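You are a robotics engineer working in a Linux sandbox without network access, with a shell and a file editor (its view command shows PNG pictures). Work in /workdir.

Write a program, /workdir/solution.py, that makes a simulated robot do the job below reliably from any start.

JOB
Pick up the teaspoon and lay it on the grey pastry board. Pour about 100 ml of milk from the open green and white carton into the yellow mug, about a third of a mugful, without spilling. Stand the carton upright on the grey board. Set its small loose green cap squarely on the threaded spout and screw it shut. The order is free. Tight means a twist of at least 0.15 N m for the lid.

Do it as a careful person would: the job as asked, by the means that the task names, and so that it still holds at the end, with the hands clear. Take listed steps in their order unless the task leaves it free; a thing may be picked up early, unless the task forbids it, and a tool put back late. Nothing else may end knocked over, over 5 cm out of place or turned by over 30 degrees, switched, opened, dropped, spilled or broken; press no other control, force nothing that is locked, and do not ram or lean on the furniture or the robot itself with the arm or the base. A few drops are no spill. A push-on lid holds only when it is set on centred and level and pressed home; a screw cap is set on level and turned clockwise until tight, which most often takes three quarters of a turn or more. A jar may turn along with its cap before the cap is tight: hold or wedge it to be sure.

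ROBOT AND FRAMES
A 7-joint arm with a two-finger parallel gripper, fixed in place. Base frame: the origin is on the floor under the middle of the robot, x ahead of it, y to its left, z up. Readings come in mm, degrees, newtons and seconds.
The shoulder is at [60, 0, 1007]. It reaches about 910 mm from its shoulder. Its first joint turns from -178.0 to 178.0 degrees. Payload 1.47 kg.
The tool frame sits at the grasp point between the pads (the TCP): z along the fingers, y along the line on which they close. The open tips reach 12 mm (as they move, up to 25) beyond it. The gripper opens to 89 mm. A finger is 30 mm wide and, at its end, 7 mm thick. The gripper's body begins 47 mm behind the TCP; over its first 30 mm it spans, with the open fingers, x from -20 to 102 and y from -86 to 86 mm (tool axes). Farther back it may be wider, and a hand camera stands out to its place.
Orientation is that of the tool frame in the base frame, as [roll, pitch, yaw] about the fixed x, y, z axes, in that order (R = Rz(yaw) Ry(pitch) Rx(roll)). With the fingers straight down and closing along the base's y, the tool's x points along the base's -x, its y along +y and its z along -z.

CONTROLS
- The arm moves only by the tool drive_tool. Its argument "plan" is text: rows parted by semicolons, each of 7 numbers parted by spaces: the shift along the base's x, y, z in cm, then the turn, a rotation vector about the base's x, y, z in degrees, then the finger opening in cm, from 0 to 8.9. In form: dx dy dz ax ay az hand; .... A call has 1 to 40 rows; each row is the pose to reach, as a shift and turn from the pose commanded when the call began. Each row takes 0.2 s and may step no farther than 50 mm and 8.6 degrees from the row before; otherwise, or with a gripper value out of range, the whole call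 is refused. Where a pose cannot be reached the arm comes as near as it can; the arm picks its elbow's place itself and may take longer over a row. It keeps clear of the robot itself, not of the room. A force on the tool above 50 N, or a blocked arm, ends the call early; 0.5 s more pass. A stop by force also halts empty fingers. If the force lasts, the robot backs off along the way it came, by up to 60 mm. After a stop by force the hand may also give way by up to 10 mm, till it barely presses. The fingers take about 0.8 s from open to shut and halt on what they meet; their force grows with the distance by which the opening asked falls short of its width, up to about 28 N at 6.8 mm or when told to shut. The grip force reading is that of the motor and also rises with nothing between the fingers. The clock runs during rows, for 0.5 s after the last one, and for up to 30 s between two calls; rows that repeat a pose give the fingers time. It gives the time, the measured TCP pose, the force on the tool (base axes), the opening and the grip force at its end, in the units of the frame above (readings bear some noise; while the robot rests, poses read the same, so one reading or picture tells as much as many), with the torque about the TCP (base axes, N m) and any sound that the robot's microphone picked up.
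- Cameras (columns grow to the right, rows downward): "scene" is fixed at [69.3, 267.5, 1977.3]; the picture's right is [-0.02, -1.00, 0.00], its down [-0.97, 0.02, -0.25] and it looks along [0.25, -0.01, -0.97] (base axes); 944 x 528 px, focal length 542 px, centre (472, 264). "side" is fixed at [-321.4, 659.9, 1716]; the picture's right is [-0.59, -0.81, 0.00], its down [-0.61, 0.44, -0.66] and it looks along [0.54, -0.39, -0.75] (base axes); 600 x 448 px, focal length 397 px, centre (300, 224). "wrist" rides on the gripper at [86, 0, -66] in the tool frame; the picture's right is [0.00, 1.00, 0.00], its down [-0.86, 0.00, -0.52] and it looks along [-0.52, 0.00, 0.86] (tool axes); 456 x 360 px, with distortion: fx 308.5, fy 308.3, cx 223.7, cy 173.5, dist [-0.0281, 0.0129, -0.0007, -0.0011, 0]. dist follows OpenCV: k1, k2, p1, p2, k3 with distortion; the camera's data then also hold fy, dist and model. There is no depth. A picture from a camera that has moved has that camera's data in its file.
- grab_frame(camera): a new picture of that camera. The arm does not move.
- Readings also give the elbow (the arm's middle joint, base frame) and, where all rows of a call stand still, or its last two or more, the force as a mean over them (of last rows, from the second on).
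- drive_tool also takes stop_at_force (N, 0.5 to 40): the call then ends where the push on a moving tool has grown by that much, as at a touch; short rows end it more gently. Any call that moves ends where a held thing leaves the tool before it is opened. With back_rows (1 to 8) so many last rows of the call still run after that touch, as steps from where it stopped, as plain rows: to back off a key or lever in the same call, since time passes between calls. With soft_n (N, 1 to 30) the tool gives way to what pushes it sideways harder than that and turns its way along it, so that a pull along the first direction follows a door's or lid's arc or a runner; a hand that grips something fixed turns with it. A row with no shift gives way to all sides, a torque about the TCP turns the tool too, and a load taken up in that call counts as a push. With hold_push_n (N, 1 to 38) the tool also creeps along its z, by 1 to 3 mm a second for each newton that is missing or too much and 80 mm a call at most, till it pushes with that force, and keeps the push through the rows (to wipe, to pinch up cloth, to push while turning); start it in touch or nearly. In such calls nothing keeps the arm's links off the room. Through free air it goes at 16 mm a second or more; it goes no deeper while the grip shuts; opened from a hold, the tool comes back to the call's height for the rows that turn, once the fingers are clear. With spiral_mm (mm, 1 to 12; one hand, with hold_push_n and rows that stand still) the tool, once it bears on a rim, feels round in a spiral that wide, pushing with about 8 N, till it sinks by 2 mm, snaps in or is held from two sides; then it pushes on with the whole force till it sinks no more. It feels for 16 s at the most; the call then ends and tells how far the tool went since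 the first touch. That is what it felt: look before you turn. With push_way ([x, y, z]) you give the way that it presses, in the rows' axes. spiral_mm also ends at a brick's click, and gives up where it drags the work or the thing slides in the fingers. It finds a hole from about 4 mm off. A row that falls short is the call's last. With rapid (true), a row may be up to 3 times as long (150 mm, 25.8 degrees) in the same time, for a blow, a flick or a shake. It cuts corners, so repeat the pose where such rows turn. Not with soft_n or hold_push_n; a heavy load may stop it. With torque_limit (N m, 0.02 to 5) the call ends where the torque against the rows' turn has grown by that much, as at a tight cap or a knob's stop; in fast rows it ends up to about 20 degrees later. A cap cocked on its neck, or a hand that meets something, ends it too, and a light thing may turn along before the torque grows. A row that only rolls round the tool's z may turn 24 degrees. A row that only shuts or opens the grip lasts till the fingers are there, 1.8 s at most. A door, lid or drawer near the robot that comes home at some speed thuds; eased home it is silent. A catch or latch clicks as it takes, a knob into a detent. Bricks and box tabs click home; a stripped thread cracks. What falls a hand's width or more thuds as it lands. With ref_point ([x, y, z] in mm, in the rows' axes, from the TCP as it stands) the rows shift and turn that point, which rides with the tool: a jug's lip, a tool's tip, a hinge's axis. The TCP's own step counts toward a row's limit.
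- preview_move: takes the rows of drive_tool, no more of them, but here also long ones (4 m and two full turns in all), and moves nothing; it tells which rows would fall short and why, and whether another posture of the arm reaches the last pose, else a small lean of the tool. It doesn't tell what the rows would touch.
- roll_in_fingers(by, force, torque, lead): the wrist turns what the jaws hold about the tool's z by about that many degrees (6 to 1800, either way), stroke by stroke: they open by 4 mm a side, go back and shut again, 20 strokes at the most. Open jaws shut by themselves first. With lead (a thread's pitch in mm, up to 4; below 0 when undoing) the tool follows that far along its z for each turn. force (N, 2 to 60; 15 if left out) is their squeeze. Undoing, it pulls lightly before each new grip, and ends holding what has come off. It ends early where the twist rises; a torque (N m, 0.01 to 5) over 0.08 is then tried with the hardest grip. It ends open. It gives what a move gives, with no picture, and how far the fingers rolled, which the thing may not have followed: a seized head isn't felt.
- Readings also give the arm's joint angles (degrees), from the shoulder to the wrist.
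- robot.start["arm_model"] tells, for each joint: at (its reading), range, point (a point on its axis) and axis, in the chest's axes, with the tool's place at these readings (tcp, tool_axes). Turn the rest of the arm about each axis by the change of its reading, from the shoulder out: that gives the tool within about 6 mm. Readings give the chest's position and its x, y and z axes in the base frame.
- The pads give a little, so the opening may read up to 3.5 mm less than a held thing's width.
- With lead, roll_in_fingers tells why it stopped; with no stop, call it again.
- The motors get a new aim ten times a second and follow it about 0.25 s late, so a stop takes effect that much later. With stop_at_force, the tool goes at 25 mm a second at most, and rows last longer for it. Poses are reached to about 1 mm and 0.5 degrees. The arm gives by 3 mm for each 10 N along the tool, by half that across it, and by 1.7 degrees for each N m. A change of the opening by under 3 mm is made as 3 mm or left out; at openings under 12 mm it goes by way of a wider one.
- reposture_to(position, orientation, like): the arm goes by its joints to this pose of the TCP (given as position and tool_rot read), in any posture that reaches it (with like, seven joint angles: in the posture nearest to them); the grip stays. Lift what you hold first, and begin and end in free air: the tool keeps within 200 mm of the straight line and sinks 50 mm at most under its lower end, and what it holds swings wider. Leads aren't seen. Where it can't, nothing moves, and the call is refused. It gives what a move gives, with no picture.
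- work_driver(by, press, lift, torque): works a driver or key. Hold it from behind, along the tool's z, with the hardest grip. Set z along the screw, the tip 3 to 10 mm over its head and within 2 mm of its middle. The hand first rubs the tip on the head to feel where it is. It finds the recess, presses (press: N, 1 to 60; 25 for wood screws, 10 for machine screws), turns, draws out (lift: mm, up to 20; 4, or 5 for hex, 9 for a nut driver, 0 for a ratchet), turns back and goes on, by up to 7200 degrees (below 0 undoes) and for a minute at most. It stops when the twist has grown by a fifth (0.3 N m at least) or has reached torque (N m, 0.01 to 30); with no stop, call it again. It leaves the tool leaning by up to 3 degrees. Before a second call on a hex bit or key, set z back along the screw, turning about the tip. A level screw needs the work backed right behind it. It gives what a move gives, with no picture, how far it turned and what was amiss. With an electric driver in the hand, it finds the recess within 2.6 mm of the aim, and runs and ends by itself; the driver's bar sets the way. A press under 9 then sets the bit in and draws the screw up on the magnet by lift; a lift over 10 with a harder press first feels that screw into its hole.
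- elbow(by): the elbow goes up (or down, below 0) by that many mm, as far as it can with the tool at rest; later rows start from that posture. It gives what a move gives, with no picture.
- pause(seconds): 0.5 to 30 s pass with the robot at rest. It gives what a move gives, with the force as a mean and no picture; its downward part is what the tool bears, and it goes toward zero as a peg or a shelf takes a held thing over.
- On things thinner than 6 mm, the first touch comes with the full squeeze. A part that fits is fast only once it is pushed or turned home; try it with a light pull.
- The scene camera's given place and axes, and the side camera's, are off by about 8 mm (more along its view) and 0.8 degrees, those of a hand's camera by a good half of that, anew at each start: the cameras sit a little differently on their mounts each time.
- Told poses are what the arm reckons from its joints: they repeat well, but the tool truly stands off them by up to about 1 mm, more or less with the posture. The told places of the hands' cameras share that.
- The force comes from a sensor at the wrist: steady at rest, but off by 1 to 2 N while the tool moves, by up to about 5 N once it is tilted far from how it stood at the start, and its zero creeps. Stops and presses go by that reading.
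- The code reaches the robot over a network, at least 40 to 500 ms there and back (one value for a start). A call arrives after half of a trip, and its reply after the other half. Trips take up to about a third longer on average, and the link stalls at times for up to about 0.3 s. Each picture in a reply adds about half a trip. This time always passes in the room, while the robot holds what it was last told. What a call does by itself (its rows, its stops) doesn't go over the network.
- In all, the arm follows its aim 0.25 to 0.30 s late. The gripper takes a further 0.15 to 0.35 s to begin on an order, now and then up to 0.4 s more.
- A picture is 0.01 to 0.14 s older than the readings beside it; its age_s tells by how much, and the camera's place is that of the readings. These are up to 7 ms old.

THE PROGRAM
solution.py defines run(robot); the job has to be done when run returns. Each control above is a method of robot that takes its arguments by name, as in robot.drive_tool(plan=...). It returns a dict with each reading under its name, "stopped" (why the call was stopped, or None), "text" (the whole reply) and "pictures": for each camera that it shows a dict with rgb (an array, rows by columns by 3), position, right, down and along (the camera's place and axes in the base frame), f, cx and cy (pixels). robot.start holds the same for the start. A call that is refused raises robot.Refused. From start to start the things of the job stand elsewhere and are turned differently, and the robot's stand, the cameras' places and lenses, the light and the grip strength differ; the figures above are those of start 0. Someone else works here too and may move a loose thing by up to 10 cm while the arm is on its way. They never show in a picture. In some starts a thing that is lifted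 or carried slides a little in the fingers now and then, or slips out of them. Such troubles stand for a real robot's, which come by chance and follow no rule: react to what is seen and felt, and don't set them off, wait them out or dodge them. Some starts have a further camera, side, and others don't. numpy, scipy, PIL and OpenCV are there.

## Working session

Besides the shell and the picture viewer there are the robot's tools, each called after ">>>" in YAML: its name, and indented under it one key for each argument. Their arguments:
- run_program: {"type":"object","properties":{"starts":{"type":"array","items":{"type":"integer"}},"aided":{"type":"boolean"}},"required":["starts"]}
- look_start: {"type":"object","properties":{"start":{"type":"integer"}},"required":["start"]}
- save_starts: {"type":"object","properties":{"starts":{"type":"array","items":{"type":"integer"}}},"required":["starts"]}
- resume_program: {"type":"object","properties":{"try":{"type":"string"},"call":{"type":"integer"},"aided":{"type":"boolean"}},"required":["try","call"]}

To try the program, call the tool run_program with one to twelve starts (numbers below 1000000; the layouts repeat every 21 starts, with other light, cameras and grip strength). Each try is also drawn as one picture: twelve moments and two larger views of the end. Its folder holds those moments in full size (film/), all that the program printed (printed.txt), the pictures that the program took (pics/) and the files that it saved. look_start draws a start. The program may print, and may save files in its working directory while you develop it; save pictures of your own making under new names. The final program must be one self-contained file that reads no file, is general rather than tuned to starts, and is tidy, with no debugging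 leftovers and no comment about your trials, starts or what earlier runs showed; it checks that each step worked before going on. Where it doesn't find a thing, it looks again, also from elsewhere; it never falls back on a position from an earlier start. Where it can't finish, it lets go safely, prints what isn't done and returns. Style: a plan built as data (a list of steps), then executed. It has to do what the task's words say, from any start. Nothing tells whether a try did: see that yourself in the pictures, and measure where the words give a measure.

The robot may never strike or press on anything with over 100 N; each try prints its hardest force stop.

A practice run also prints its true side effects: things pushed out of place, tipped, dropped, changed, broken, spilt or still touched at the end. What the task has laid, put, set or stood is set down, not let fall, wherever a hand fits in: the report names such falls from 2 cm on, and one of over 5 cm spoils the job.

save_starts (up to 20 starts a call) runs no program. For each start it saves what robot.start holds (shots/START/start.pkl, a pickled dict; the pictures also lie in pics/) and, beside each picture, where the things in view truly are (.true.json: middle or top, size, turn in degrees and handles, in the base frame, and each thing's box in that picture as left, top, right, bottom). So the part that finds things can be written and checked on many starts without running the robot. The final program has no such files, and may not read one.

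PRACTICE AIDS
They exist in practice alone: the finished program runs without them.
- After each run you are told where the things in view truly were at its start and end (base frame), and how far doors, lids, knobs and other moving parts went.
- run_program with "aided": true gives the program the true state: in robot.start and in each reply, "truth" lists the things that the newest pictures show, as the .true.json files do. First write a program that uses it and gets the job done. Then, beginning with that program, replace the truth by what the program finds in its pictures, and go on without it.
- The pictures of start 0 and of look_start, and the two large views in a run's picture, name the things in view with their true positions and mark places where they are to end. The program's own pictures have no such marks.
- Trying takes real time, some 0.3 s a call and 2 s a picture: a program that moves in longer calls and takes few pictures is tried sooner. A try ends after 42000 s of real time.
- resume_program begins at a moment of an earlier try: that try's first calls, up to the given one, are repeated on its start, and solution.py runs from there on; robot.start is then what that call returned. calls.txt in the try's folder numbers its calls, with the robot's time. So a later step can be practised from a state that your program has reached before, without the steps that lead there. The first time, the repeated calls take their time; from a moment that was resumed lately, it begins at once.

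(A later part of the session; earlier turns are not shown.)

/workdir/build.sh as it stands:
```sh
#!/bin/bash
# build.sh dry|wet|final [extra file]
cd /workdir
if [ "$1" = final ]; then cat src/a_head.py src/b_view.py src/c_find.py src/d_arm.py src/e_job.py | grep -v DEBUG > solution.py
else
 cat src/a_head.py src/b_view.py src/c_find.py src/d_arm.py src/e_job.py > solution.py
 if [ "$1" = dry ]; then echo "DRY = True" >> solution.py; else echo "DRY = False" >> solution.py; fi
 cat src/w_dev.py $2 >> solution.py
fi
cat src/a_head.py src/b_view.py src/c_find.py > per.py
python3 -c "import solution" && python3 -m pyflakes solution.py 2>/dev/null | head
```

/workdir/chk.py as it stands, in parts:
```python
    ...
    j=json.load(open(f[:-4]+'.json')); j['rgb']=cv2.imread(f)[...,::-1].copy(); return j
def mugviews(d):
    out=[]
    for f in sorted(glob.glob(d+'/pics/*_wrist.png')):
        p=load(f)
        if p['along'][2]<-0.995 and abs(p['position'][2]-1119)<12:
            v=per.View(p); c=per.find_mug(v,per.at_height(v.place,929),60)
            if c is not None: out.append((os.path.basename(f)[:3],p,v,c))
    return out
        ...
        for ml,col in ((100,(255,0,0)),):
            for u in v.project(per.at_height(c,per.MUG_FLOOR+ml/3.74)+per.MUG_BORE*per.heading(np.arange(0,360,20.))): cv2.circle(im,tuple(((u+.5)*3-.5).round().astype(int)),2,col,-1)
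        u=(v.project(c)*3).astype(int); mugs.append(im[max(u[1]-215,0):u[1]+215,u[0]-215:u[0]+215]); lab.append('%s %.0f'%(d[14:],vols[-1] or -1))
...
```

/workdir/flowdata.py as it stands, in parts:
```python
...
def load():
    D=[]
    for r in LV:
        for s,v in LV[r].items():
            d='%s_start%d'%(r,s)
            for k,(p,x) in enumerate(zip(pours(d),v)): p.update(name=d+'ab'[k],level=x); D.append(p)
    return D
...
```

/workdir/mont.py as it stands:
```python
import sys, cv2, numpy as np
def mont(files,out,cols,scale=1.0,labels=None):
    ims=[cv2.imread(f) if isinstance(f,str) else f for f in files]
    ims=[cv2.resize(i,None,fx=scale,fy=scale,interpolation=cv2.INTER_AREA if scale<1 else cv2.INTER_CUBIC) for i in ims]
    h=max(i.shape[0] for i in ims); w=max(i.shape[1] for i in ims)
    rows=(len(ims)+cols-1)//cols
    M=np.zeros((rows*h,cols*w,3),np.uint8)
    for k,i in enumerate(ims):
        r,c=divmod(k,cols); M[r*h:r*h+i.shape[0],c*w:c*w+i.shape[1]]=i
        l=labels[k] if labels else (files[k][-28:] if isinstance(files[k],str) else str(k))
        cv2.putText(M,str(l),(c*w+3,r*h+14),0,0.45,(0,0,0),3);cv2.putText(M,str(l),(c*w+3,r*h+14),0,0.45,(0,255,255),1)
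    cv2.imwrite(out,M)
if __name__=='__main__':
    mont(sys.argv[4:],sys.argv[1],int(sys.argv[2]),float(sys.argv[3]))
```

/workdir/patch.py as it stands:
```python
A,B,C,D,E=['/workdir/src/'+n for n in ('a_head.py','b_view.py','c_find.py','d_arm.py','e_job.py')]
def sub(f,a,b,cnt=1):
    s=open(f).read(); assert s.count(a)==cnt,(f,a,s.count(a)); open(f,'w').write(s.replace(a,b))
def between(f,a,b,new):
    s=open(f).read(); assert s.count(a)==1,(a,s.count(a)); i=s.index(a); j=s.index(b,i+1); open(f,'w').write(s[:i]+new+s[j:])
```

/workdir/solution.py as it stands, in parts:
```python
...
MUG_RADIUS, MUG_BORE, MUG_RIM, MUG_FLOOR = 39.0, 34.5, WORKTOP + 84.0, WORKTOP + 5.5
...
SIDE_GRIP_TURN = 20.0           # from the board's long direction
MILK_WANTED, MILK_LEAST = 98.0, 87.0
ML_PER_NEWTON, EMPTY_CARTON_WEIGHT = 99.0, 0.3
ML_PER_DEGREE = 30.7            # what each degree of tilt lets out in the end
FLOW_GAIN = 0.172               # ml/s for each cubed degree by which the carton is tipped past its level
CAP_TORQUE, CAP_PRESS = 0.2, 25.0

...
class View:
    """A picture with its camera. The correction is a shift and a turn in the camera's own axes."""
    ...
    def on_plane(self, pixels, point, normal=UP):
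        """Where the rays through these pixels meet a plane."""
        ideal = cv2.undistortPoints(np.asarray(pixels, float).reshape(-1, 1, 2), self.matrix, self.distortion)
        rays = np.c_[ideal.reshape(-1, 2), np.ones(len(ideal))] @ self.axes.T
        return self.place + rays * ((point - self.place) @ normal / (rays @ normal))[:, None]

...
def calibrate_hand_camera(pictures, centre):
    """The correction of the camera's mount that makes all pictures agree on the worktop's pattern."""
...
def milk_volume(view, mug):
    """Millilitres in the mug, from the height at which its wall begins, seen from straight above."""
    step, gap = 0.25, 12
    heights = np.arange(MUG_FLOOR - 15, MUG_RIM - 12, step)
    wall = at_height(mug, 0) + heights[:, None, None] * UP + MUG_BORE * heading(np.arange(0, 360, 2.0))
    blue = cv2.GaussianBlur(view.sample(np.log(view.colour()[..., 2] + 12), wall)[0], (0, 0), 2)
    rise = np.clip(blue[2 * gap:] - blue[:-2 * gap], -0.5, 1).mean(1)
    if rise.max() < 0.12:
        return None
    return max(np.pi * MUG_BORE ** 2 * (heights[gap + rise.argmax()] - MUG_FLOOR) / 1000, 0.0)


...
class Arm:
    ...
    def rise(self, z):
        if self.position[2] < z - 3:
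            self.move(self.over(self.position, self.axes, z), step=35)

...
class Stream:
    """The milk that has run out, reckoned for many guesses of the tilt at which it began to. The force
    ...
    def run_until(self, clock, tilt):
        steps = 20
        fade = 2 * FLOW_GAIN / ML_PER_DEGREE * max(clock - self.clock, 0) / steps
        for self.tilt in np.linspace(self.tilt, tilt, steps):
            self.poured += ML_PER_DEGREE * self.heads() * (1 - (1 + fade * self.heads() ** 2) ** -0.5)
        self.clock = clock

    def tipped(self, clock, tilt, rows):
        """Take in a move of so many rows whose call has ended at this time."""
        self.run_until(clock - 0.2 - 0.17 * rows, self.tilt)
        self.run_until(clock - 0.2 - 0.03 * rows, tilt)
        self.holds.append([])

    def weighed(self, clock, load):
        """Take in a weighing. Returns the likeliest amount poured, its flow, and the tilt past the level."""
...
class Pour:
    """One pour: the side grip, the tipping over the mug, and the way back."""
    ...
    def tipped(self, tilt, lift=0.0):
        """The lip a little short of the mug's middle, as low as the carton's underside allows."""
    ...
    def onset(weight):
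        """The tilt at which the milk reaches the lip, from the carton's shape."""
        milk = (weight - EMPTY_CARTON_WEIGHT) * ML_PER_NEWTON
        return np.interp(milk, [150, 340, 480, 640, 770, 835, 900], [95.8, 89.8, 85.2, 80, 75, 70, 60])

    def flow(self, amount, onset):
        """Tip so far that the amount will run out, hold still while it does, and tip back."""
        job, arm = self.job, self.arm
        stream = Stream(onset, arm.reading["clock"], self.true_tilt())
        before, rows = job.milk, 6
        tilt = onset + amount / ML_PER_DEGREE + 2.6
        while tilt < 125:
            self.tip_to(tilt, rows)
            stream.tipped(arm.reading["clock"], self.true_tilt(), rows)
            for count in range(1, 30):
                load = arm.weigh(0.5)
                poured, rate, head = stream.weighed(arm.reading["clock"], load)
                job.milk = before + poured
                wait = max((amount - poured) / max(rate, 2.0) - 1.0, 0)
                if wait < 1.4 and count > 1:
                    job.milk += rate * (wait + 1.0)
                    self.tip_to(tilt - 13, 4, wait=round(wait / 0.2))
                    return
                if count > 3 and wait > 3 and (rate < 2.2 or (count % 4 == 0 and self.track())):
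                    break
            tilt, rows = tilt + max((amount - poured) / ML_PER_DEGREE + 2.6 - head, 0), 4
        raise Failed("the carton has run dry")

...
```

```bash
cd /workdir && python3 - <<'E'
from patch import *
sub(A,"MILK_WANTED, MILK_LEAST = 98.0, 87.0","MILK_WANTED, MILK_LEAST = 99.0, 85.0")
sub(A,"FLOW_GAIN = 0.172               # ml/s for each cubed degree by which the carton is tipped past its level\n",
"FLOW_GAIN = 0.15                # ml/s for each cubed degree by which the carton is tipped past its level\n"
"SPARE_TILT = 2.8                # keeps the milk running until the amount is reached\n"
"EDGE_OVER_LEVEL = 1.8           # the dark edge along the mug's wall shows so far above the milk\n")
sub(C,"""    return max(np.pi * MUG_BORE ** 2 * (heights[gap + rise.argmax()] - MUG_FLOOR) / 1000, 0.0)""",
"""    depth = heights[gap + rise.argmax()] - EDGE_OVER_LEVEL - MUG_FLOOR
    return max(np.pi * MUG_BORE ** 2 * depth / 1000, 0.0)""")
sub(E,'''        """Take in a move of so many rows whose call has ended at this time."""
        self.run_until(clock - 0.2 - 0.17 * rows, self.tilt)
        self.run_until(clock - 0.2 - 0.03 * rows, tilt)''','''        """Take in a move of so many rows whose call has ended at this time; the milk follows it late."""
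        self.run_until(clock + 0.2 - 0.17 * rows, self.tilt)
        self.run_until(clock + 0.2 - 0.03 * rows, tilt)''')
sub(E,"tilt = onset + amount / ML_PER_DEGREE + 2.6","tilt = onset + amount / ML_PER_DEGREE + SPARE_TILT")
sub(E,"/ ML_PER_DEGREE + 2.6 - head, 0), 4","/ ML_PER_DEGREE + SPARE_TILT - head, 0), 4")
E
./build.sh final; cp solution.py final_v2.py; awk 'length>120' solution.py | wc -l; diff final_v1.py final_v2.py; python3 - <<'E'
import pickle,numpy as np, solution as S
D=pickle.load(open('v/flows.pkl','rb')); e=[]
for p in D:
    st=S.Stream(S.Pour.onset(p['w'].mean()),p['t0'],p['a0'])
    for x in p['ev'][:-1]:
        if x[0]=='tip': st.tipped(x[1],x[2],x[3])
        else: v,q,h=st.weighed(x[1],x[2]/99)
    if p['name'][:3]>'024': e.append((p['name'][-1],v+q*(0.2*(p['ev'][-1][3]-4)+1)-(p['level']-(6.7 if p['name'][-1]=='a' else 0))))
for k in 'ab': x=np.array([b for a,b in e if a==k]); print(k,x.round(0),x.mean().round(1),x.std().round(1))
E
```

```text
0
49c49
< MILK_WANTED, MILK_LEAST = 98.0, 87.0
---
> MILK_WANTED, MILK_LEAST = 99.0, 85.0
52c52,54
< FLOW_GAIN = 0.172               # ml/s for each cubed degree by which the carton is tipped past its level
---
> FLOW_GAIN = 0.15                # ml/s for each cubed degree by which the carton is tipped past its level
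> SPARE_TILT = 2.8                # keeps the milk running until the amount is reached
> EDGE_OVER_LEVEL = 1.8           # the dark edge along the mug's wall shows so far above the milk
463c465,466
<     return max(np.pi * MUG_BORE ** 2 * (heights[gap + rise.argmax()] - MUG_FLOOR) / 1000, 0.0)
---
>     depth = heights[gap + rise.argmax()] - EDGE_OVER_LEVEL - MUG_FLOOR
>     return max(np.pi * MUG_BORE ** 2 * depth / 1000, 0.0)
1215,1217c1218,1220
<         """Take in a move of so many rows whose call has ended at this time."""
<         self.run_until(clock - 0.2 - 0.17 * rows, self.tilt)
<         self.run_until(clock - 0.2 - 0.03 * rows, tilt)
---
>         """Take in a move of so many rows whose call has ended at this time; the milk follows it late."""
>         self.run_until(clock + 0.2 - 0.17 * rows, self.tilt)
>         self.run_until(clock + 0.2 - 0.03 * rows, tilt)
1349c1352
<         tilt = onset + amount / ML_PER_DEGREE + 2.6
---
>         tilt = onset + amount / ML_PER_DEGREE + SPARE_TILT
1364c1367
<             tilt, rows = tilt + max((amount - poured) / ML_PER_DEGREE + 2.6 - head, 0), 4
---
>             tilt, rows = tilt + max((amount - poured) / ML_PER_DEGREE + SPARE_TILT - head, 0), 4
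a [-12.   0.  -3. -11.  10.  22.  11.  -0.   3.   1.  -1.  -7.  -2.   8.
   7.] 1.8 8.6
b [ -9.   3. -13.   8.] -3.0 8.5
```

>>> run_program:
  starts: [1010,1011,1012,1013,1014,1015,1016,1017,1018,1019,1020,1021]

```text
start 1010: the program ran to its end; ended at 347 s after 149 calls; force stops 0; side effects: none; picture: runs/037_start1010/film.png
truly, at the start (base frame, mm): teaspoon middle [597.0, 174.0, 935.0], turned -45.0 degrees; pastry board middle [240.0, 446.0, 848.0], turned -45.0 degrees; milk carton middle [440.0, 192.0, 961.0], turned 117.0 degrees; mug middle [611.0, 160.0, 887.0], turned -45.0 degrees
truly, at the end (base frame, mm): teaspoon middle [194.0, 498.0, 859.0], turned -47.0 degrees; pastry board middle [240.0, 446.0, 848.0], turned -45.0 degrees; milk carton middle [332.0, 322.0, 968.0], turned 43.0 degrees; mug middle [611.0, 160.0, 887.0], turned -45.0 degrees; lid middle [332.0, 322.0, 1083.0], turned -108.0 degrees; bread box lid middle [509.0, 530.0, 983.0], turned to -0.0 degrees (shut 0.0, open 92.0)
truly, parts that move: bread box lid turns from 0 (shut) to 92 (open) degrees: -0 at the start, -0 to -0 on the way, -0 at the end; wine cart drawer slides from 0 (shut) to 328 (open) mm: 0 at the start, 0 to 0 on the way, 0 at the end
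milk in the mug: about 104 ml
all done

start 1011: the program ran to its end; ended at 368 s after 166 calls; force stops 0; side effects: none; picture: runs/037_start1011/film.png
truly, at the start (base frame, mm): teaspoon middle [138.0, -562.0, 935.0], turned -135.0 degrees; pastry board middle [410.0, -205.0, 848.0], turned -135.0 degrees; milk carton middle [136.0, -419.0, 961.0], turned 149.0 degrees; mug middle [125.0, -575.0, 887.0], turned -135.0 degrees; bread box lid middle [495.0, -473.0, 983.0], turned to -0.0 degrees (shut 0.0, open 92.0)
truly, at the end (base frame, mm): teaspoon middle [467.0, -155.0, 859.0], turned -136.0 degrees; pastry board middle [410.0, -205.0, 848.0], turned -135.0 degrees; milk carton middle [285.0, -303.0, 968.0], turned 149.0 degrees; mug middle [125.0, -575.0, 887.0], turned -135.0 degrees; lid middle [285.0, -303.0, 1083.0], turned 171.0 degrees; bread box lid middle [495.0, -473.0, 983.0], turned to -0.0 degrees (shut 0.0, open 92.0)
truly, parts that move: bread box lid turns from 0 (shut) to 92 (open) degrees: -0 at the start, -0 to -0 on the way, -0 at the end; wine cart drawer slides from 0 (shut) to 328 (open) mm: 0 at the start, 0 to 0 on the way, 0 at the end
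lay the spoon on the board: the spoon is not in the fingers
milk in the mug: about 111 ml
all done

start 1012: the program ran to its end; ended at 405 s after 201 calls; force stops 0; side effects: none; picture: runs/037_start1012/film.png
truly, at the start (base frame, mm): teaspoon middle [597.0, 174.0, 935.0], turned -45.0 degrees; pastry board middle [240.0, 446.0, 848.0], turned -45.0 degrees; milk carton middle [682.0, 284.0, 961.0], turned 149.0 degrees; mug middle [611.0, 160.0, 887.0], turned -45.0 degrees
truly, at the end (base frame, mm): teaspoon middle [200.0, 504.0, 859.0], turned -47.0 degrees; pastry board middle [240.0, 446.0, 848.0], turned -45.0 degrees; milk carton middle [335.0, 326.0, 968.0], turned 58.0 degrees; mug middle [611.0, 160.0, 887.0], turned -45.0 degrees; lid middle [335.0, 326.0, 1083.0], turned -87.0 degrees; bread box lid middle [509.0, 530.0, 983.0], turned to -0.0 degrees (shut 0.0, open 92.0)
truly, parts that move: bread box lid turns from 0 (shut) to 92 (open) degrees: -0 at the start, -0 to -0 on the way, -0 at the end; wine cart drawer slides from 0 (shut) to 328 (open) mm: 0 at the start, 0 to 0 on the way, 0 at the end
pour the milk: the carton has slid too far in the fingers
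milk in the mug: about 105 ml
all done

start 1013: the program ran to its end; ended at 355 s after 160 calls; force stops 0; side effects: none; picture: runs/037_start1013/film.png
truly, at the start (base frame, mm): teaspoon middle [495.0, -350.0, 935.0], turned -90.0 degrees; pastry board middle [435.0, 95.0, 848.0], turned -90.0 degrees; milk carton middle [611.0, -397.0, 961.0], turned -150.0 degrees; mug middle [495.0, -369.0, 887.0], turned -90.0 degrees
truly, at the end (base frame, mm): teaspoon middle [443.0, 166.0, 859.0], turned -92.0 degrees; pastry board middle [435.0, 95.0, 848.0], turned -90.0 degrees; milk carton middle [411.0, -53.0, 968.0], turned -166.0 degrees; mug middle [495.0, -369.0, 887.0], turned -90.0 degrees; lid middle [411.0, -53.0, 1083.0], turned -130.0 degrees; bread box lid middle [685.0, -35.0, 983.0], turned to -0.0 degrees (shut 0.0, open 92.0)
truly, parts that move: bread box lid turns from 0 (shut) to 92 (open) degrees: -0 at the start, -0 to -0 on the way, -0 at the end; wine cart drawer slides from 0 (shut) to 328 (open) mm: 0 at the start, 0 to 0 on the way, 0 at the end
milk in the mug: about 101 ml
all done

start 1014: the program ran to its end; ended at 376 s after 155 calls; force stops 0; side effects: none; picture: runs/037_start1014/film.png
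truly, at the start (base frame, mm): teaspoon middle [597.0, 174.0, 935.0], turned -45.0 degrees; pastry board middle [240.0, 445.0, 848.0], turned -45.0 degrees; milk carton middle [460.0, 208.0, 961.0], turned 30.0 degrees; mug middle [611.0, 160.0, 887.0], turned -45.0 degrees; lid middle [474.0, 92.0, 850.0], turned -45.0 degrees
truly, at the end (base frame, mm): teaspoon middle [193.0, 503.0, 859.0], turned -46.0 degrees; pastry board middle [241.0, 446.0, 848.0], turned -45.0 degrees; milk carton middle [331.0, 330.0, 968.0], turned 47.0 degrees; mug middle [611.0, 160.0, 887.0], turned -45.0 degrees; lid middle [331.0, 330.0, 1083.0], turned -99.0 degrees; bread box lid middle [509.0, 530.0, 983.0], turned to -0.0 degrees (shut 0.0, open 92.0)
truly, parts that move: bread box lid turns from 0 (shut) to 92 (open) degrees: -0 at the start, -0 to -0 on the way, -0 at the end; wine cart drawer slides from 0 (shut) to 328 (open) mm: 0 at the start, 0 to 0 on the way, 0 at the end
milk in the mug: about 93 ml
all done

start 1015: the program ran to its end; ended at 324 s after 157 calls; force stops 0; side effects: none; picture: runs/037_start1015/film.png
truly, at the start (base frame, mm): teaspoon middle [597.0, 174.0, 935.0], turned -45.0 degrees; pastry board middle [240.0, 446.0, 848.0], turned -45.0 degrees; milk carton middle [439.0, 172.0, 961.0], turned -120.0 degrees; mug middle [611.0, 160.0, 887.0], turned -45.0 degrees
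truly, at the end (base frame, mm): teaspoon middle [195.0, 504.0, 859.0], turned -47.0 degrees; pastry board middle [240.0, 446.0, 848.0], turned -45.0 degrees; milk carton middle [327.0, 332.0, 968.0], turned -128.0 degrees; mug middle [611.0, 160.0, 887.0], turned -45.0 degrees; lid middle [327.0, 332.0, 1083.0], turned -92.0 degrees; bread box lid middle [509.0, 530.0, 983.0], turned to -0.0 degrees (shut 0.0, open 92.0)
truly, parts that move: bread box lid turns from 0 (shut) to 92 (open) degrees: -0 at the start, -0 to -0 on the way, -0 at the end; wine cart drawer slides from 0 (shut) to 328 (open) mm: 0 at the start, 0 to 0 on the way, 0 at the end
milk in the mug: about 110 ml
all done

start 1016: the program ran to its end; ended at 382 s after 188 calls; force stops 0; side effects: none; picture: runs/037_start1016/film.png
truly, at the start (base frame, mm): teaspoon middle [633.0, 209.0, 935.0], turned -45.0 degrees; pastry board middle [276.0, 481.0, 848.0], turned -45.0 degrees; milk carton middle [479.0, 218.0, 961.0], turned 151.0 degrees; mug middle [646.0, 196.0, 887.0], turned -45.0 degrees
truly, at the end (base frame, mm): teaspoon middle [228.0, 534.0, 859.0], turned -46.0 degrees; pastry board middle [276.0, 481.0, 848.0], turned -45.0 degrees; milk carton middle [370.0, 353.0, 968.0], turned 58.0 degrees; mug middle [646.0, 196.0, 887.0], turned -45.0 degrees; lid middle [370.0, 353.0, 1083.0], turned -86.0 degrees; bread box lid middle [544.0, 566.0, 983.0], turned to -0.0 degrees (shut 0.0, open 92.0)
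truly, parts that move: bread box lid turns from 0 (shut) to 92 (open) degrees: -0 at the start, -0 to -0 on the way, -0 at the end; wine cart drawer slides from 0 (shut) to 328 (open) mm: 0 at the start, 0 to 0 on the way, 0 at the end
pour the milk: the carton did not come up
milk in the mug: about 92 ml
all done

start 1017: the program ran to its end; ended at 302 s after 153 calls; force stops 0; side effects: none; picture: runs/037_start1017/film.png
truly, at the start (base frame, mm): teaspoon middle [597.0, 174.0, 935.0], turned -45.0 degrees; pastry board middle [240.0, 446.0, 848.0], turned -45.0 degrees; milk carton middle [453.0, 207.0, 961.0], turned -19.0 degrees; mug middle [611.0, 160.0, 887.0], turned -45.0 degrees
truly, at the end (base frame, mm): teaspoon middle [193.0, 499.0, 859.0], turned -46.0 degrees; pastry board middle [240.0, 446.0, 848.0], turned -45.0 degrees; milk carton middle [331.0, 321.0, 968.0], turned -118.0 degrees; mug middle [611.0, 160.0, 887.0], turned -45.0 degrees; lid middle [331.0, 321.0, 1083.0], turned -85.0 degrees; bread box lid middle [509.0, 530.0, 983.0], turned to -0.0 degrees (shut 0.0, open 92.0)
truly, parts that move: bread box lid turns from 0 (shut) to 92 (open) degrees: -0 at the start, -0 to -0 on the way, -0 at the end; wine cart drawer slides from 0 (shut) to 328 (open) mm: 0 at the start, 0 to 0 on the way, 0 at the end
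milk in the mug: about 108 ml
all done

start 1018: the program ran to its end; ended at 416 s after 198 calls; force stops 0; side effects: none; picture: runs/037_start1018/film.png
truly, at the start (base frame, mm): teaspoon middle [597.0, 174.0, 935.0], turned -45.0 degrees; pastry board middle [240.0, 446.0, 848.0], turned -45.0 degrees; milk carton middle [628.0, 304.0, 961.0], turned 42.0 degrees; mug middle [611.0, 160.0, 887.0], turned -45.0 degrees
truly, at the end (base frame, mm): teaspoon middle [194.0, 498.0, 859.0], turned -46.0 degrees; pastry board middle [240.0, 446.0, 848.0], turned -45.0 degrees; milk carton middle [337.0, 321.0, 968.0], turned 58.0 degrees; mug middle [611.0, 160.0, 887.0], turned -45.0 degrees; lid middle [337.0, 321.0, 1083.0], turned -89.0 degrees; bread box lid middle [509.0, 530.0, 983.0], turned to -0.0 degrees (shut 0.0, open 92.0)
truly, parts that move: bread box lid turns from 0 (shut) to 92 (open) degrees: -0 at the start, -0 to -0 on the way, -0 at the end; wine cart drawer slides from 0 (shut) to 328 (open) mm: 0 at the start, 0 to 0 on the way, 0 at the end
pour the milk: the carton did not come up
milk in the mug: about 91 ml
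all done

start 1019: the program ran to its end; ended at 312 s after 155 calls; force stops 0; side effects: none; picture: runs/037_start1019/film.png
truly, at the start (base frame, mm): teaspoon middle [633.0, 138.0, 935.0], turned -45.0 degrees; pastry board middle [276.0, 410.0, 848.0], turned -45.0 degrees; milk carton middle [473.0, 162.0, 961.0], turned 131.0 degrees; mug middle [646.0, 125.0, 887.0], turned -45.0 degrees; lid middle [509.0, 57.0, 850.0], turned -45.0 degrees
truly, at the end (base frame, mm): teaspoon middle [230.0, 463.0, 859.0], turned -46.0 degrees; pastry board middle [276.0, 410.0, 848.0], turned -45.0 degrees; milk carton middle [365.0, 286.0, 968.0], turned 61.0 degrees; mug middle [646.0, 125.0, 887.0], turned -45.0 degrees; lid middle [365.0, 286.0, 1083.0], turned -88.0 degrees; bread box lid middle [544.0, 495.0, 983.0], turned to -0.0 degrees (shut 0.0, open 92.0)
truly, parts that move: bread box lid turns from 0 (shut) to 92 (open) degrees: -0 at the start, -0 to -0 on the way, -0 at the end; wine cart drawer slides from 0 (shut) to 328 (open) mm: 0 at the start, 0 to 0 on the way, 0 at the end
milk in the mug: about 99 ml
all done

start 1020: the program ran to its end; ended at 354 s after 166 calls; force stops 0; side effects: none; picture: runs/037_start1020/film.png
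truly, at the start (base frame, mm): teaspoon middle [597.0, 174.0, 935.0], turned -45.0 degrees; pastry board middle [240.0, 445.0, 848.0], turned -45.0 degrees; milk carton middle [624.0, 292.0, 961.0], turned -166.0 degrees; mug middle [611.0, 160.0, 887.0], turned -45.0 degrees; lid middle [474.0, 92.0, 850.0], turned -45.0 degrees
truly, at the end (base frame, mm): teaspoon middle [190.0, 498.0, 859.0], turned -45.0 degrees; pastry board middle [241.0, 446.0, 848.0], turned -45.0 degrees; milk carton middle [336.0, 322.0, 968.0], turned -153.0 degrees; mug middle [611.0, 160.0, 887.0], turned -45.0 degrees; lid middle [336.0, 322.0, 1083.0], turned -127.0 degrees; bread box lid middle [509.0, 530.0, 983.0], turned to -0.0 degrees (shut 0.0, open 92.0)
truly, parts that move: bread box lid turns from 0 (shut) to 92 (open) degrees: -0 at the start, -0 to -0 on the way, -0 at the end; wine cart drawer slides from 0 (shut) to 328 (open) mm: 0 at the start, 0 to 0 on the way, 0 at the end
milk in the mug: about 105 ml
all done

start 1021: the program ran to its end; ended at 304 s after 154 calls; force stops 0; side effects: none; picture: runs/037_start1021/film.png
truly, at the start (base frame, mm): teaspoon middle [597.0, 174.0, 935.0], turned -45.0 degrees; pastry board middle [240.0, 446.0, 848.0], turned -45.0 degrees; milk carton middle [434.0, 197.0, 961.0], turned 115.0 degrees; mug middle [611.0, 160.0, 887.0], turned -45.0 degrees
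truly, at the end (base frame, mm): teaspoon middle [194.0, 498.0, 859.0], turned -46.0 degrees; pastry board middle [240.0, 446.0, 848.0], turned -45.0 degrees; milk carton middle [336.0, 320.0, 968.0], turned 48.0 degrees; mug middle [611.0, 160.0, 887.0], turned -45.0 degrees; lid middle [336.0, 320.0, 1083.0], turned -102.0 degrees; bread box lid middle [509.0, 530.0, 983.0], turned to -0.0 degrees (shut 0.0, open 92.0)
truly, parts that move: bread box lid turns from 0 (shut) to 92 (open) degrees: -0 at the start, -0 to -0 on the way, -0 at the end; wine cart drawer slides from 0 (shut) to 328 (open) mm: 0 at the start, 0 to 0 on the way, 0 at the end
milk in the mug: about 98 ml
all done
```

```bash
cd /workdir && python3 - <<'E'
s=open('chk.py').read()
s=s.replace("def mugviews(d):\n    out=[]\n","""def fix(d):
    P=[load(f) for f in sorted(glob.glob(d+'/pics/*_wrist.png'))]
    S=[p for p in P[1:] if p['position'][2]>1200][:5]; M=[p for p in P if p['along'][2]<-0.995 and abs(p['position'][2]-1119)<12][:1]
    v=per.View(S[1]); return per.calibrate_hand_camera(S+M,v.on_plane([[224,174]],np.array([0,0,845.]))[0])
def mugviews(d):
    out=[]; F=fix(d)
""").replace("v=per.View(p); c=per.find_mug","v=per.View(p,F); c=per.find_mug").replace("per.MUG_FLOOR+ml/3.74","per.MUG_FLOOR+per.EDGE_OVER_LEVEL+ml/3.74")
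open('chk.py','w').write(s)
E
python3 chk.py 037; cmp solution.py final_v2.py && cmp solution.py runs/037_start1021/solution.py && echo "solution.py is the tried file"; grep -n -i "debug\|truth\|open(\|pickle\|trial\b\|earlier run" solution.py
```

```text
037_start1010 [('039', 0), ('066', 0), ('068', 0), ('123', 104)]
037_start1011 [('041', 4), ('055', 4), ('081', 3), ('084', 3), ('138', 111)]
037_start1012 [('044', 0), ('071', 0), ('073', 0), ('124', 0), ('126', 0), ('179', 105)]
037_start1013 [('044', 0), ('070', 0), ('073', 0), ('133', 101)]
037_start1014 [('039', 0), ('066', 0), ('068', 0), ('129', 93)]
037_start1015 [('038', 0), ('065', 0), ('067', 0), ('131', 109)]
037_start1016 [('037', 0), ('064', 0), ('066', 0), ('099', 0), ('101', 0), ('165', 91)]
037_start1017 [('041', 0), ('068', 0), ('070', 0), ('126', 107)]
037_start1018 [('042', None), ('069', 0), ('071', 0), ('104', 0), ('106', 0), ('172', 92)]
037_start1019 [('039', 0), ('066', 0), ('068', 0), ('129', 99)]
037_start1020 [('045', 0), ('075', 0), ('077', 0), ('139', 105)]
037_start1021 [('039', 0), ('066', 0), ('068', 0), ('128', 98)]
solution.py is the tried file
276:        def mismatch(trial):
279:                view = View(picture, trial)
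284:            return np.r_[gaps[:, :2].ravel(), trial[:3] / 8, trial[3:]]
583:        return next((trial for trial in trials if self.within_reach(trial, axes)), position)
```

View /workdir/v/ends.png

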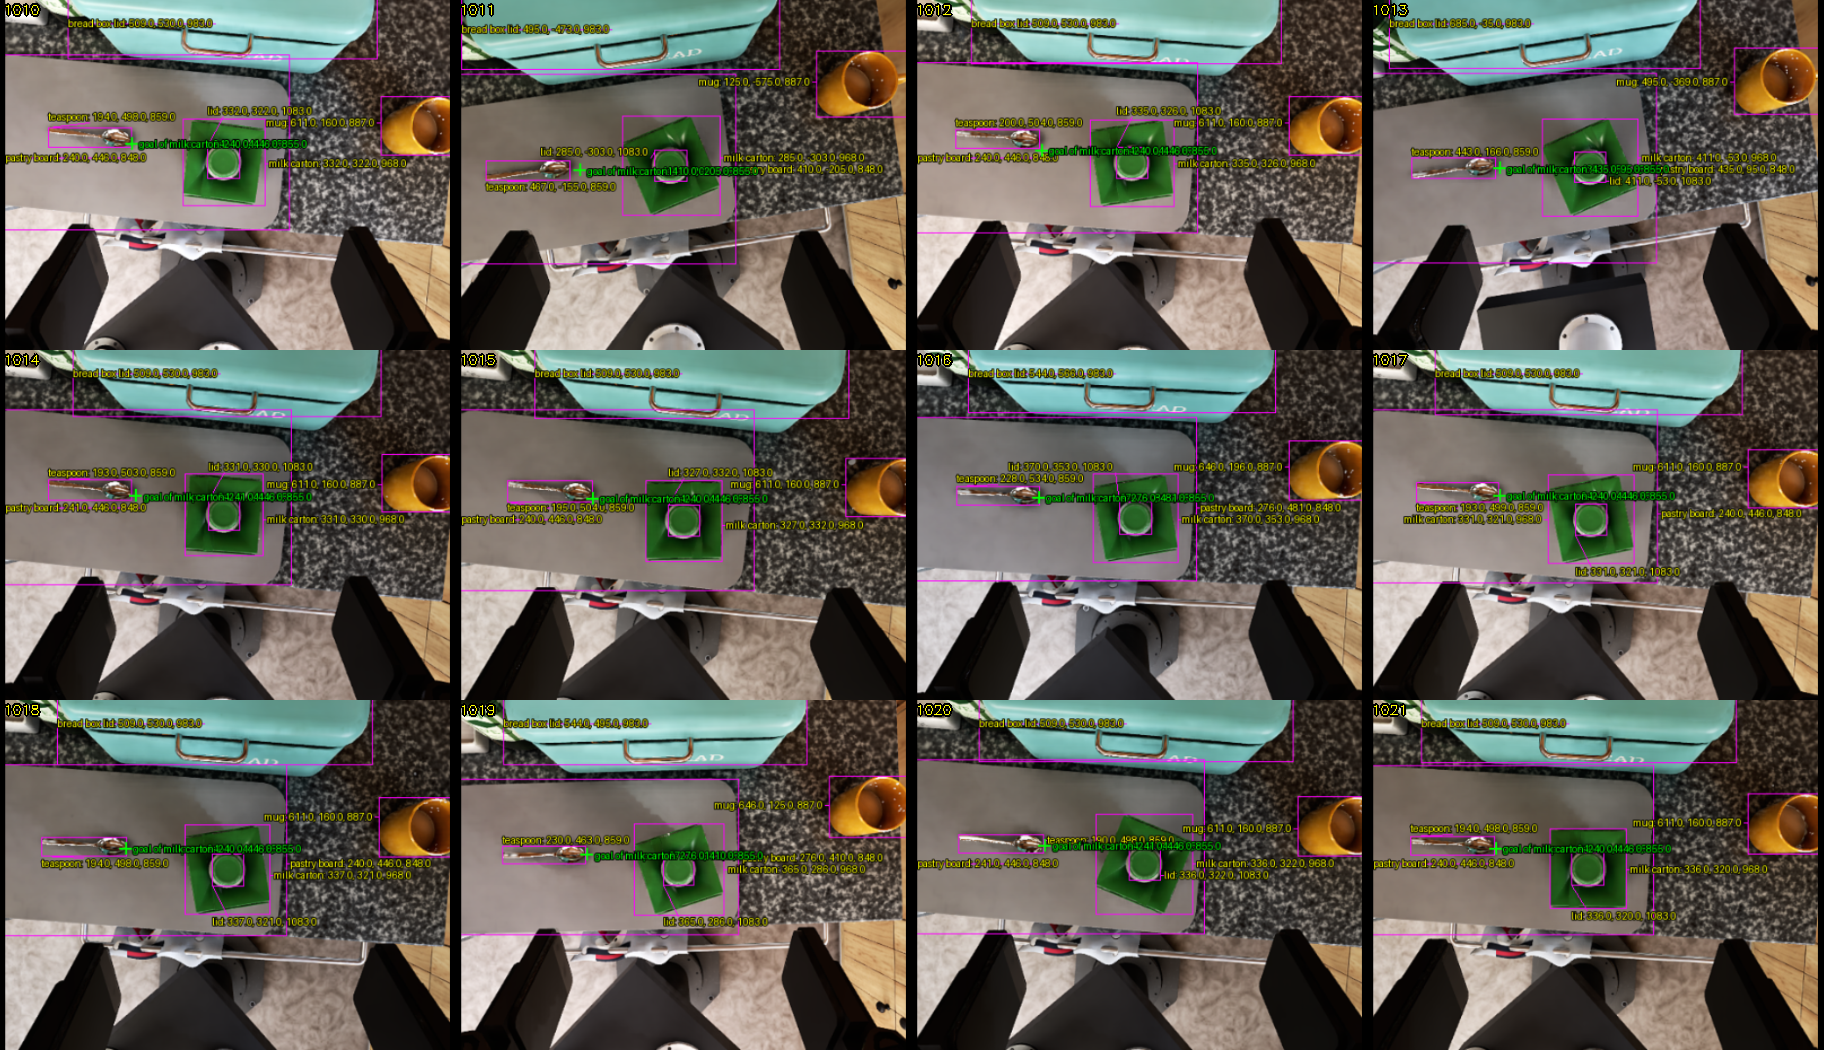

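View /workdir/v/mugs.png

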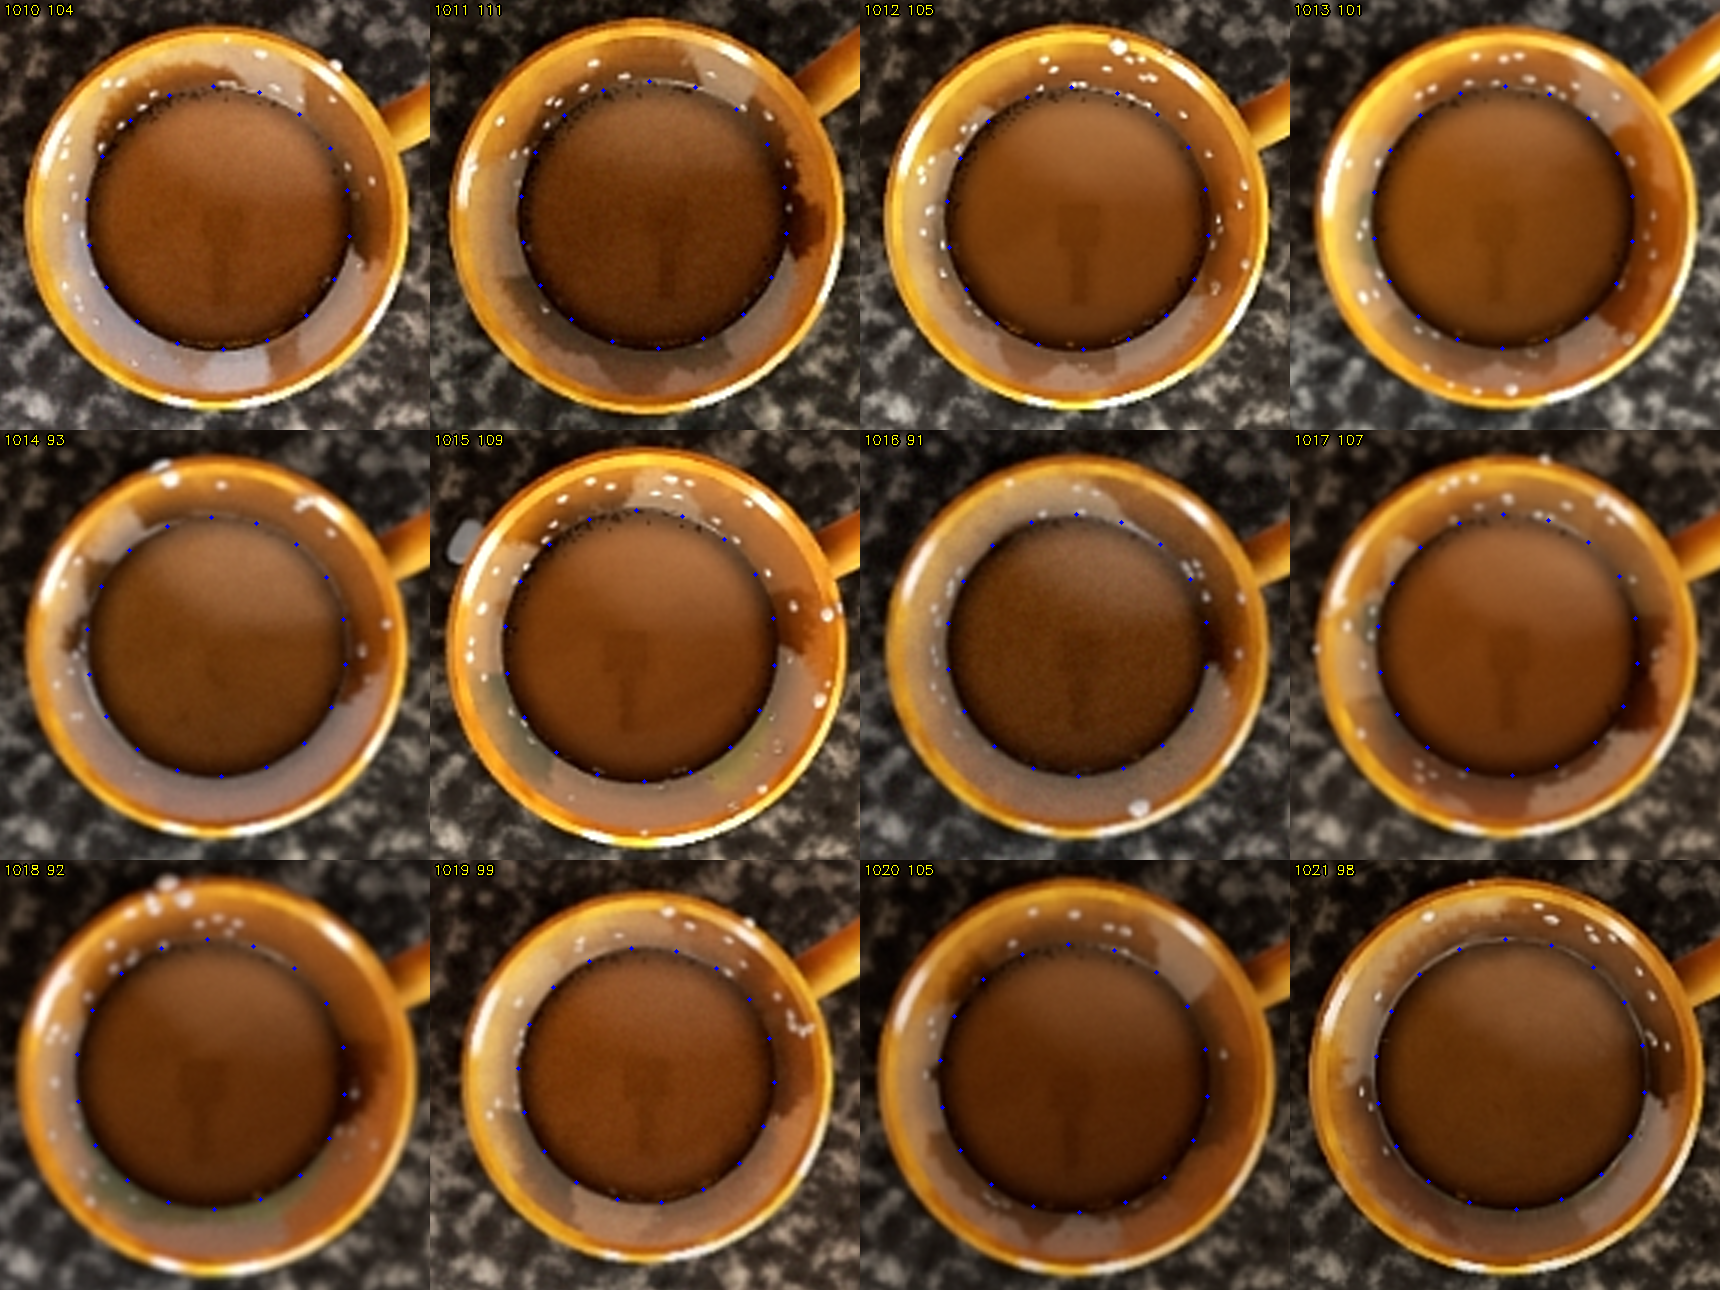

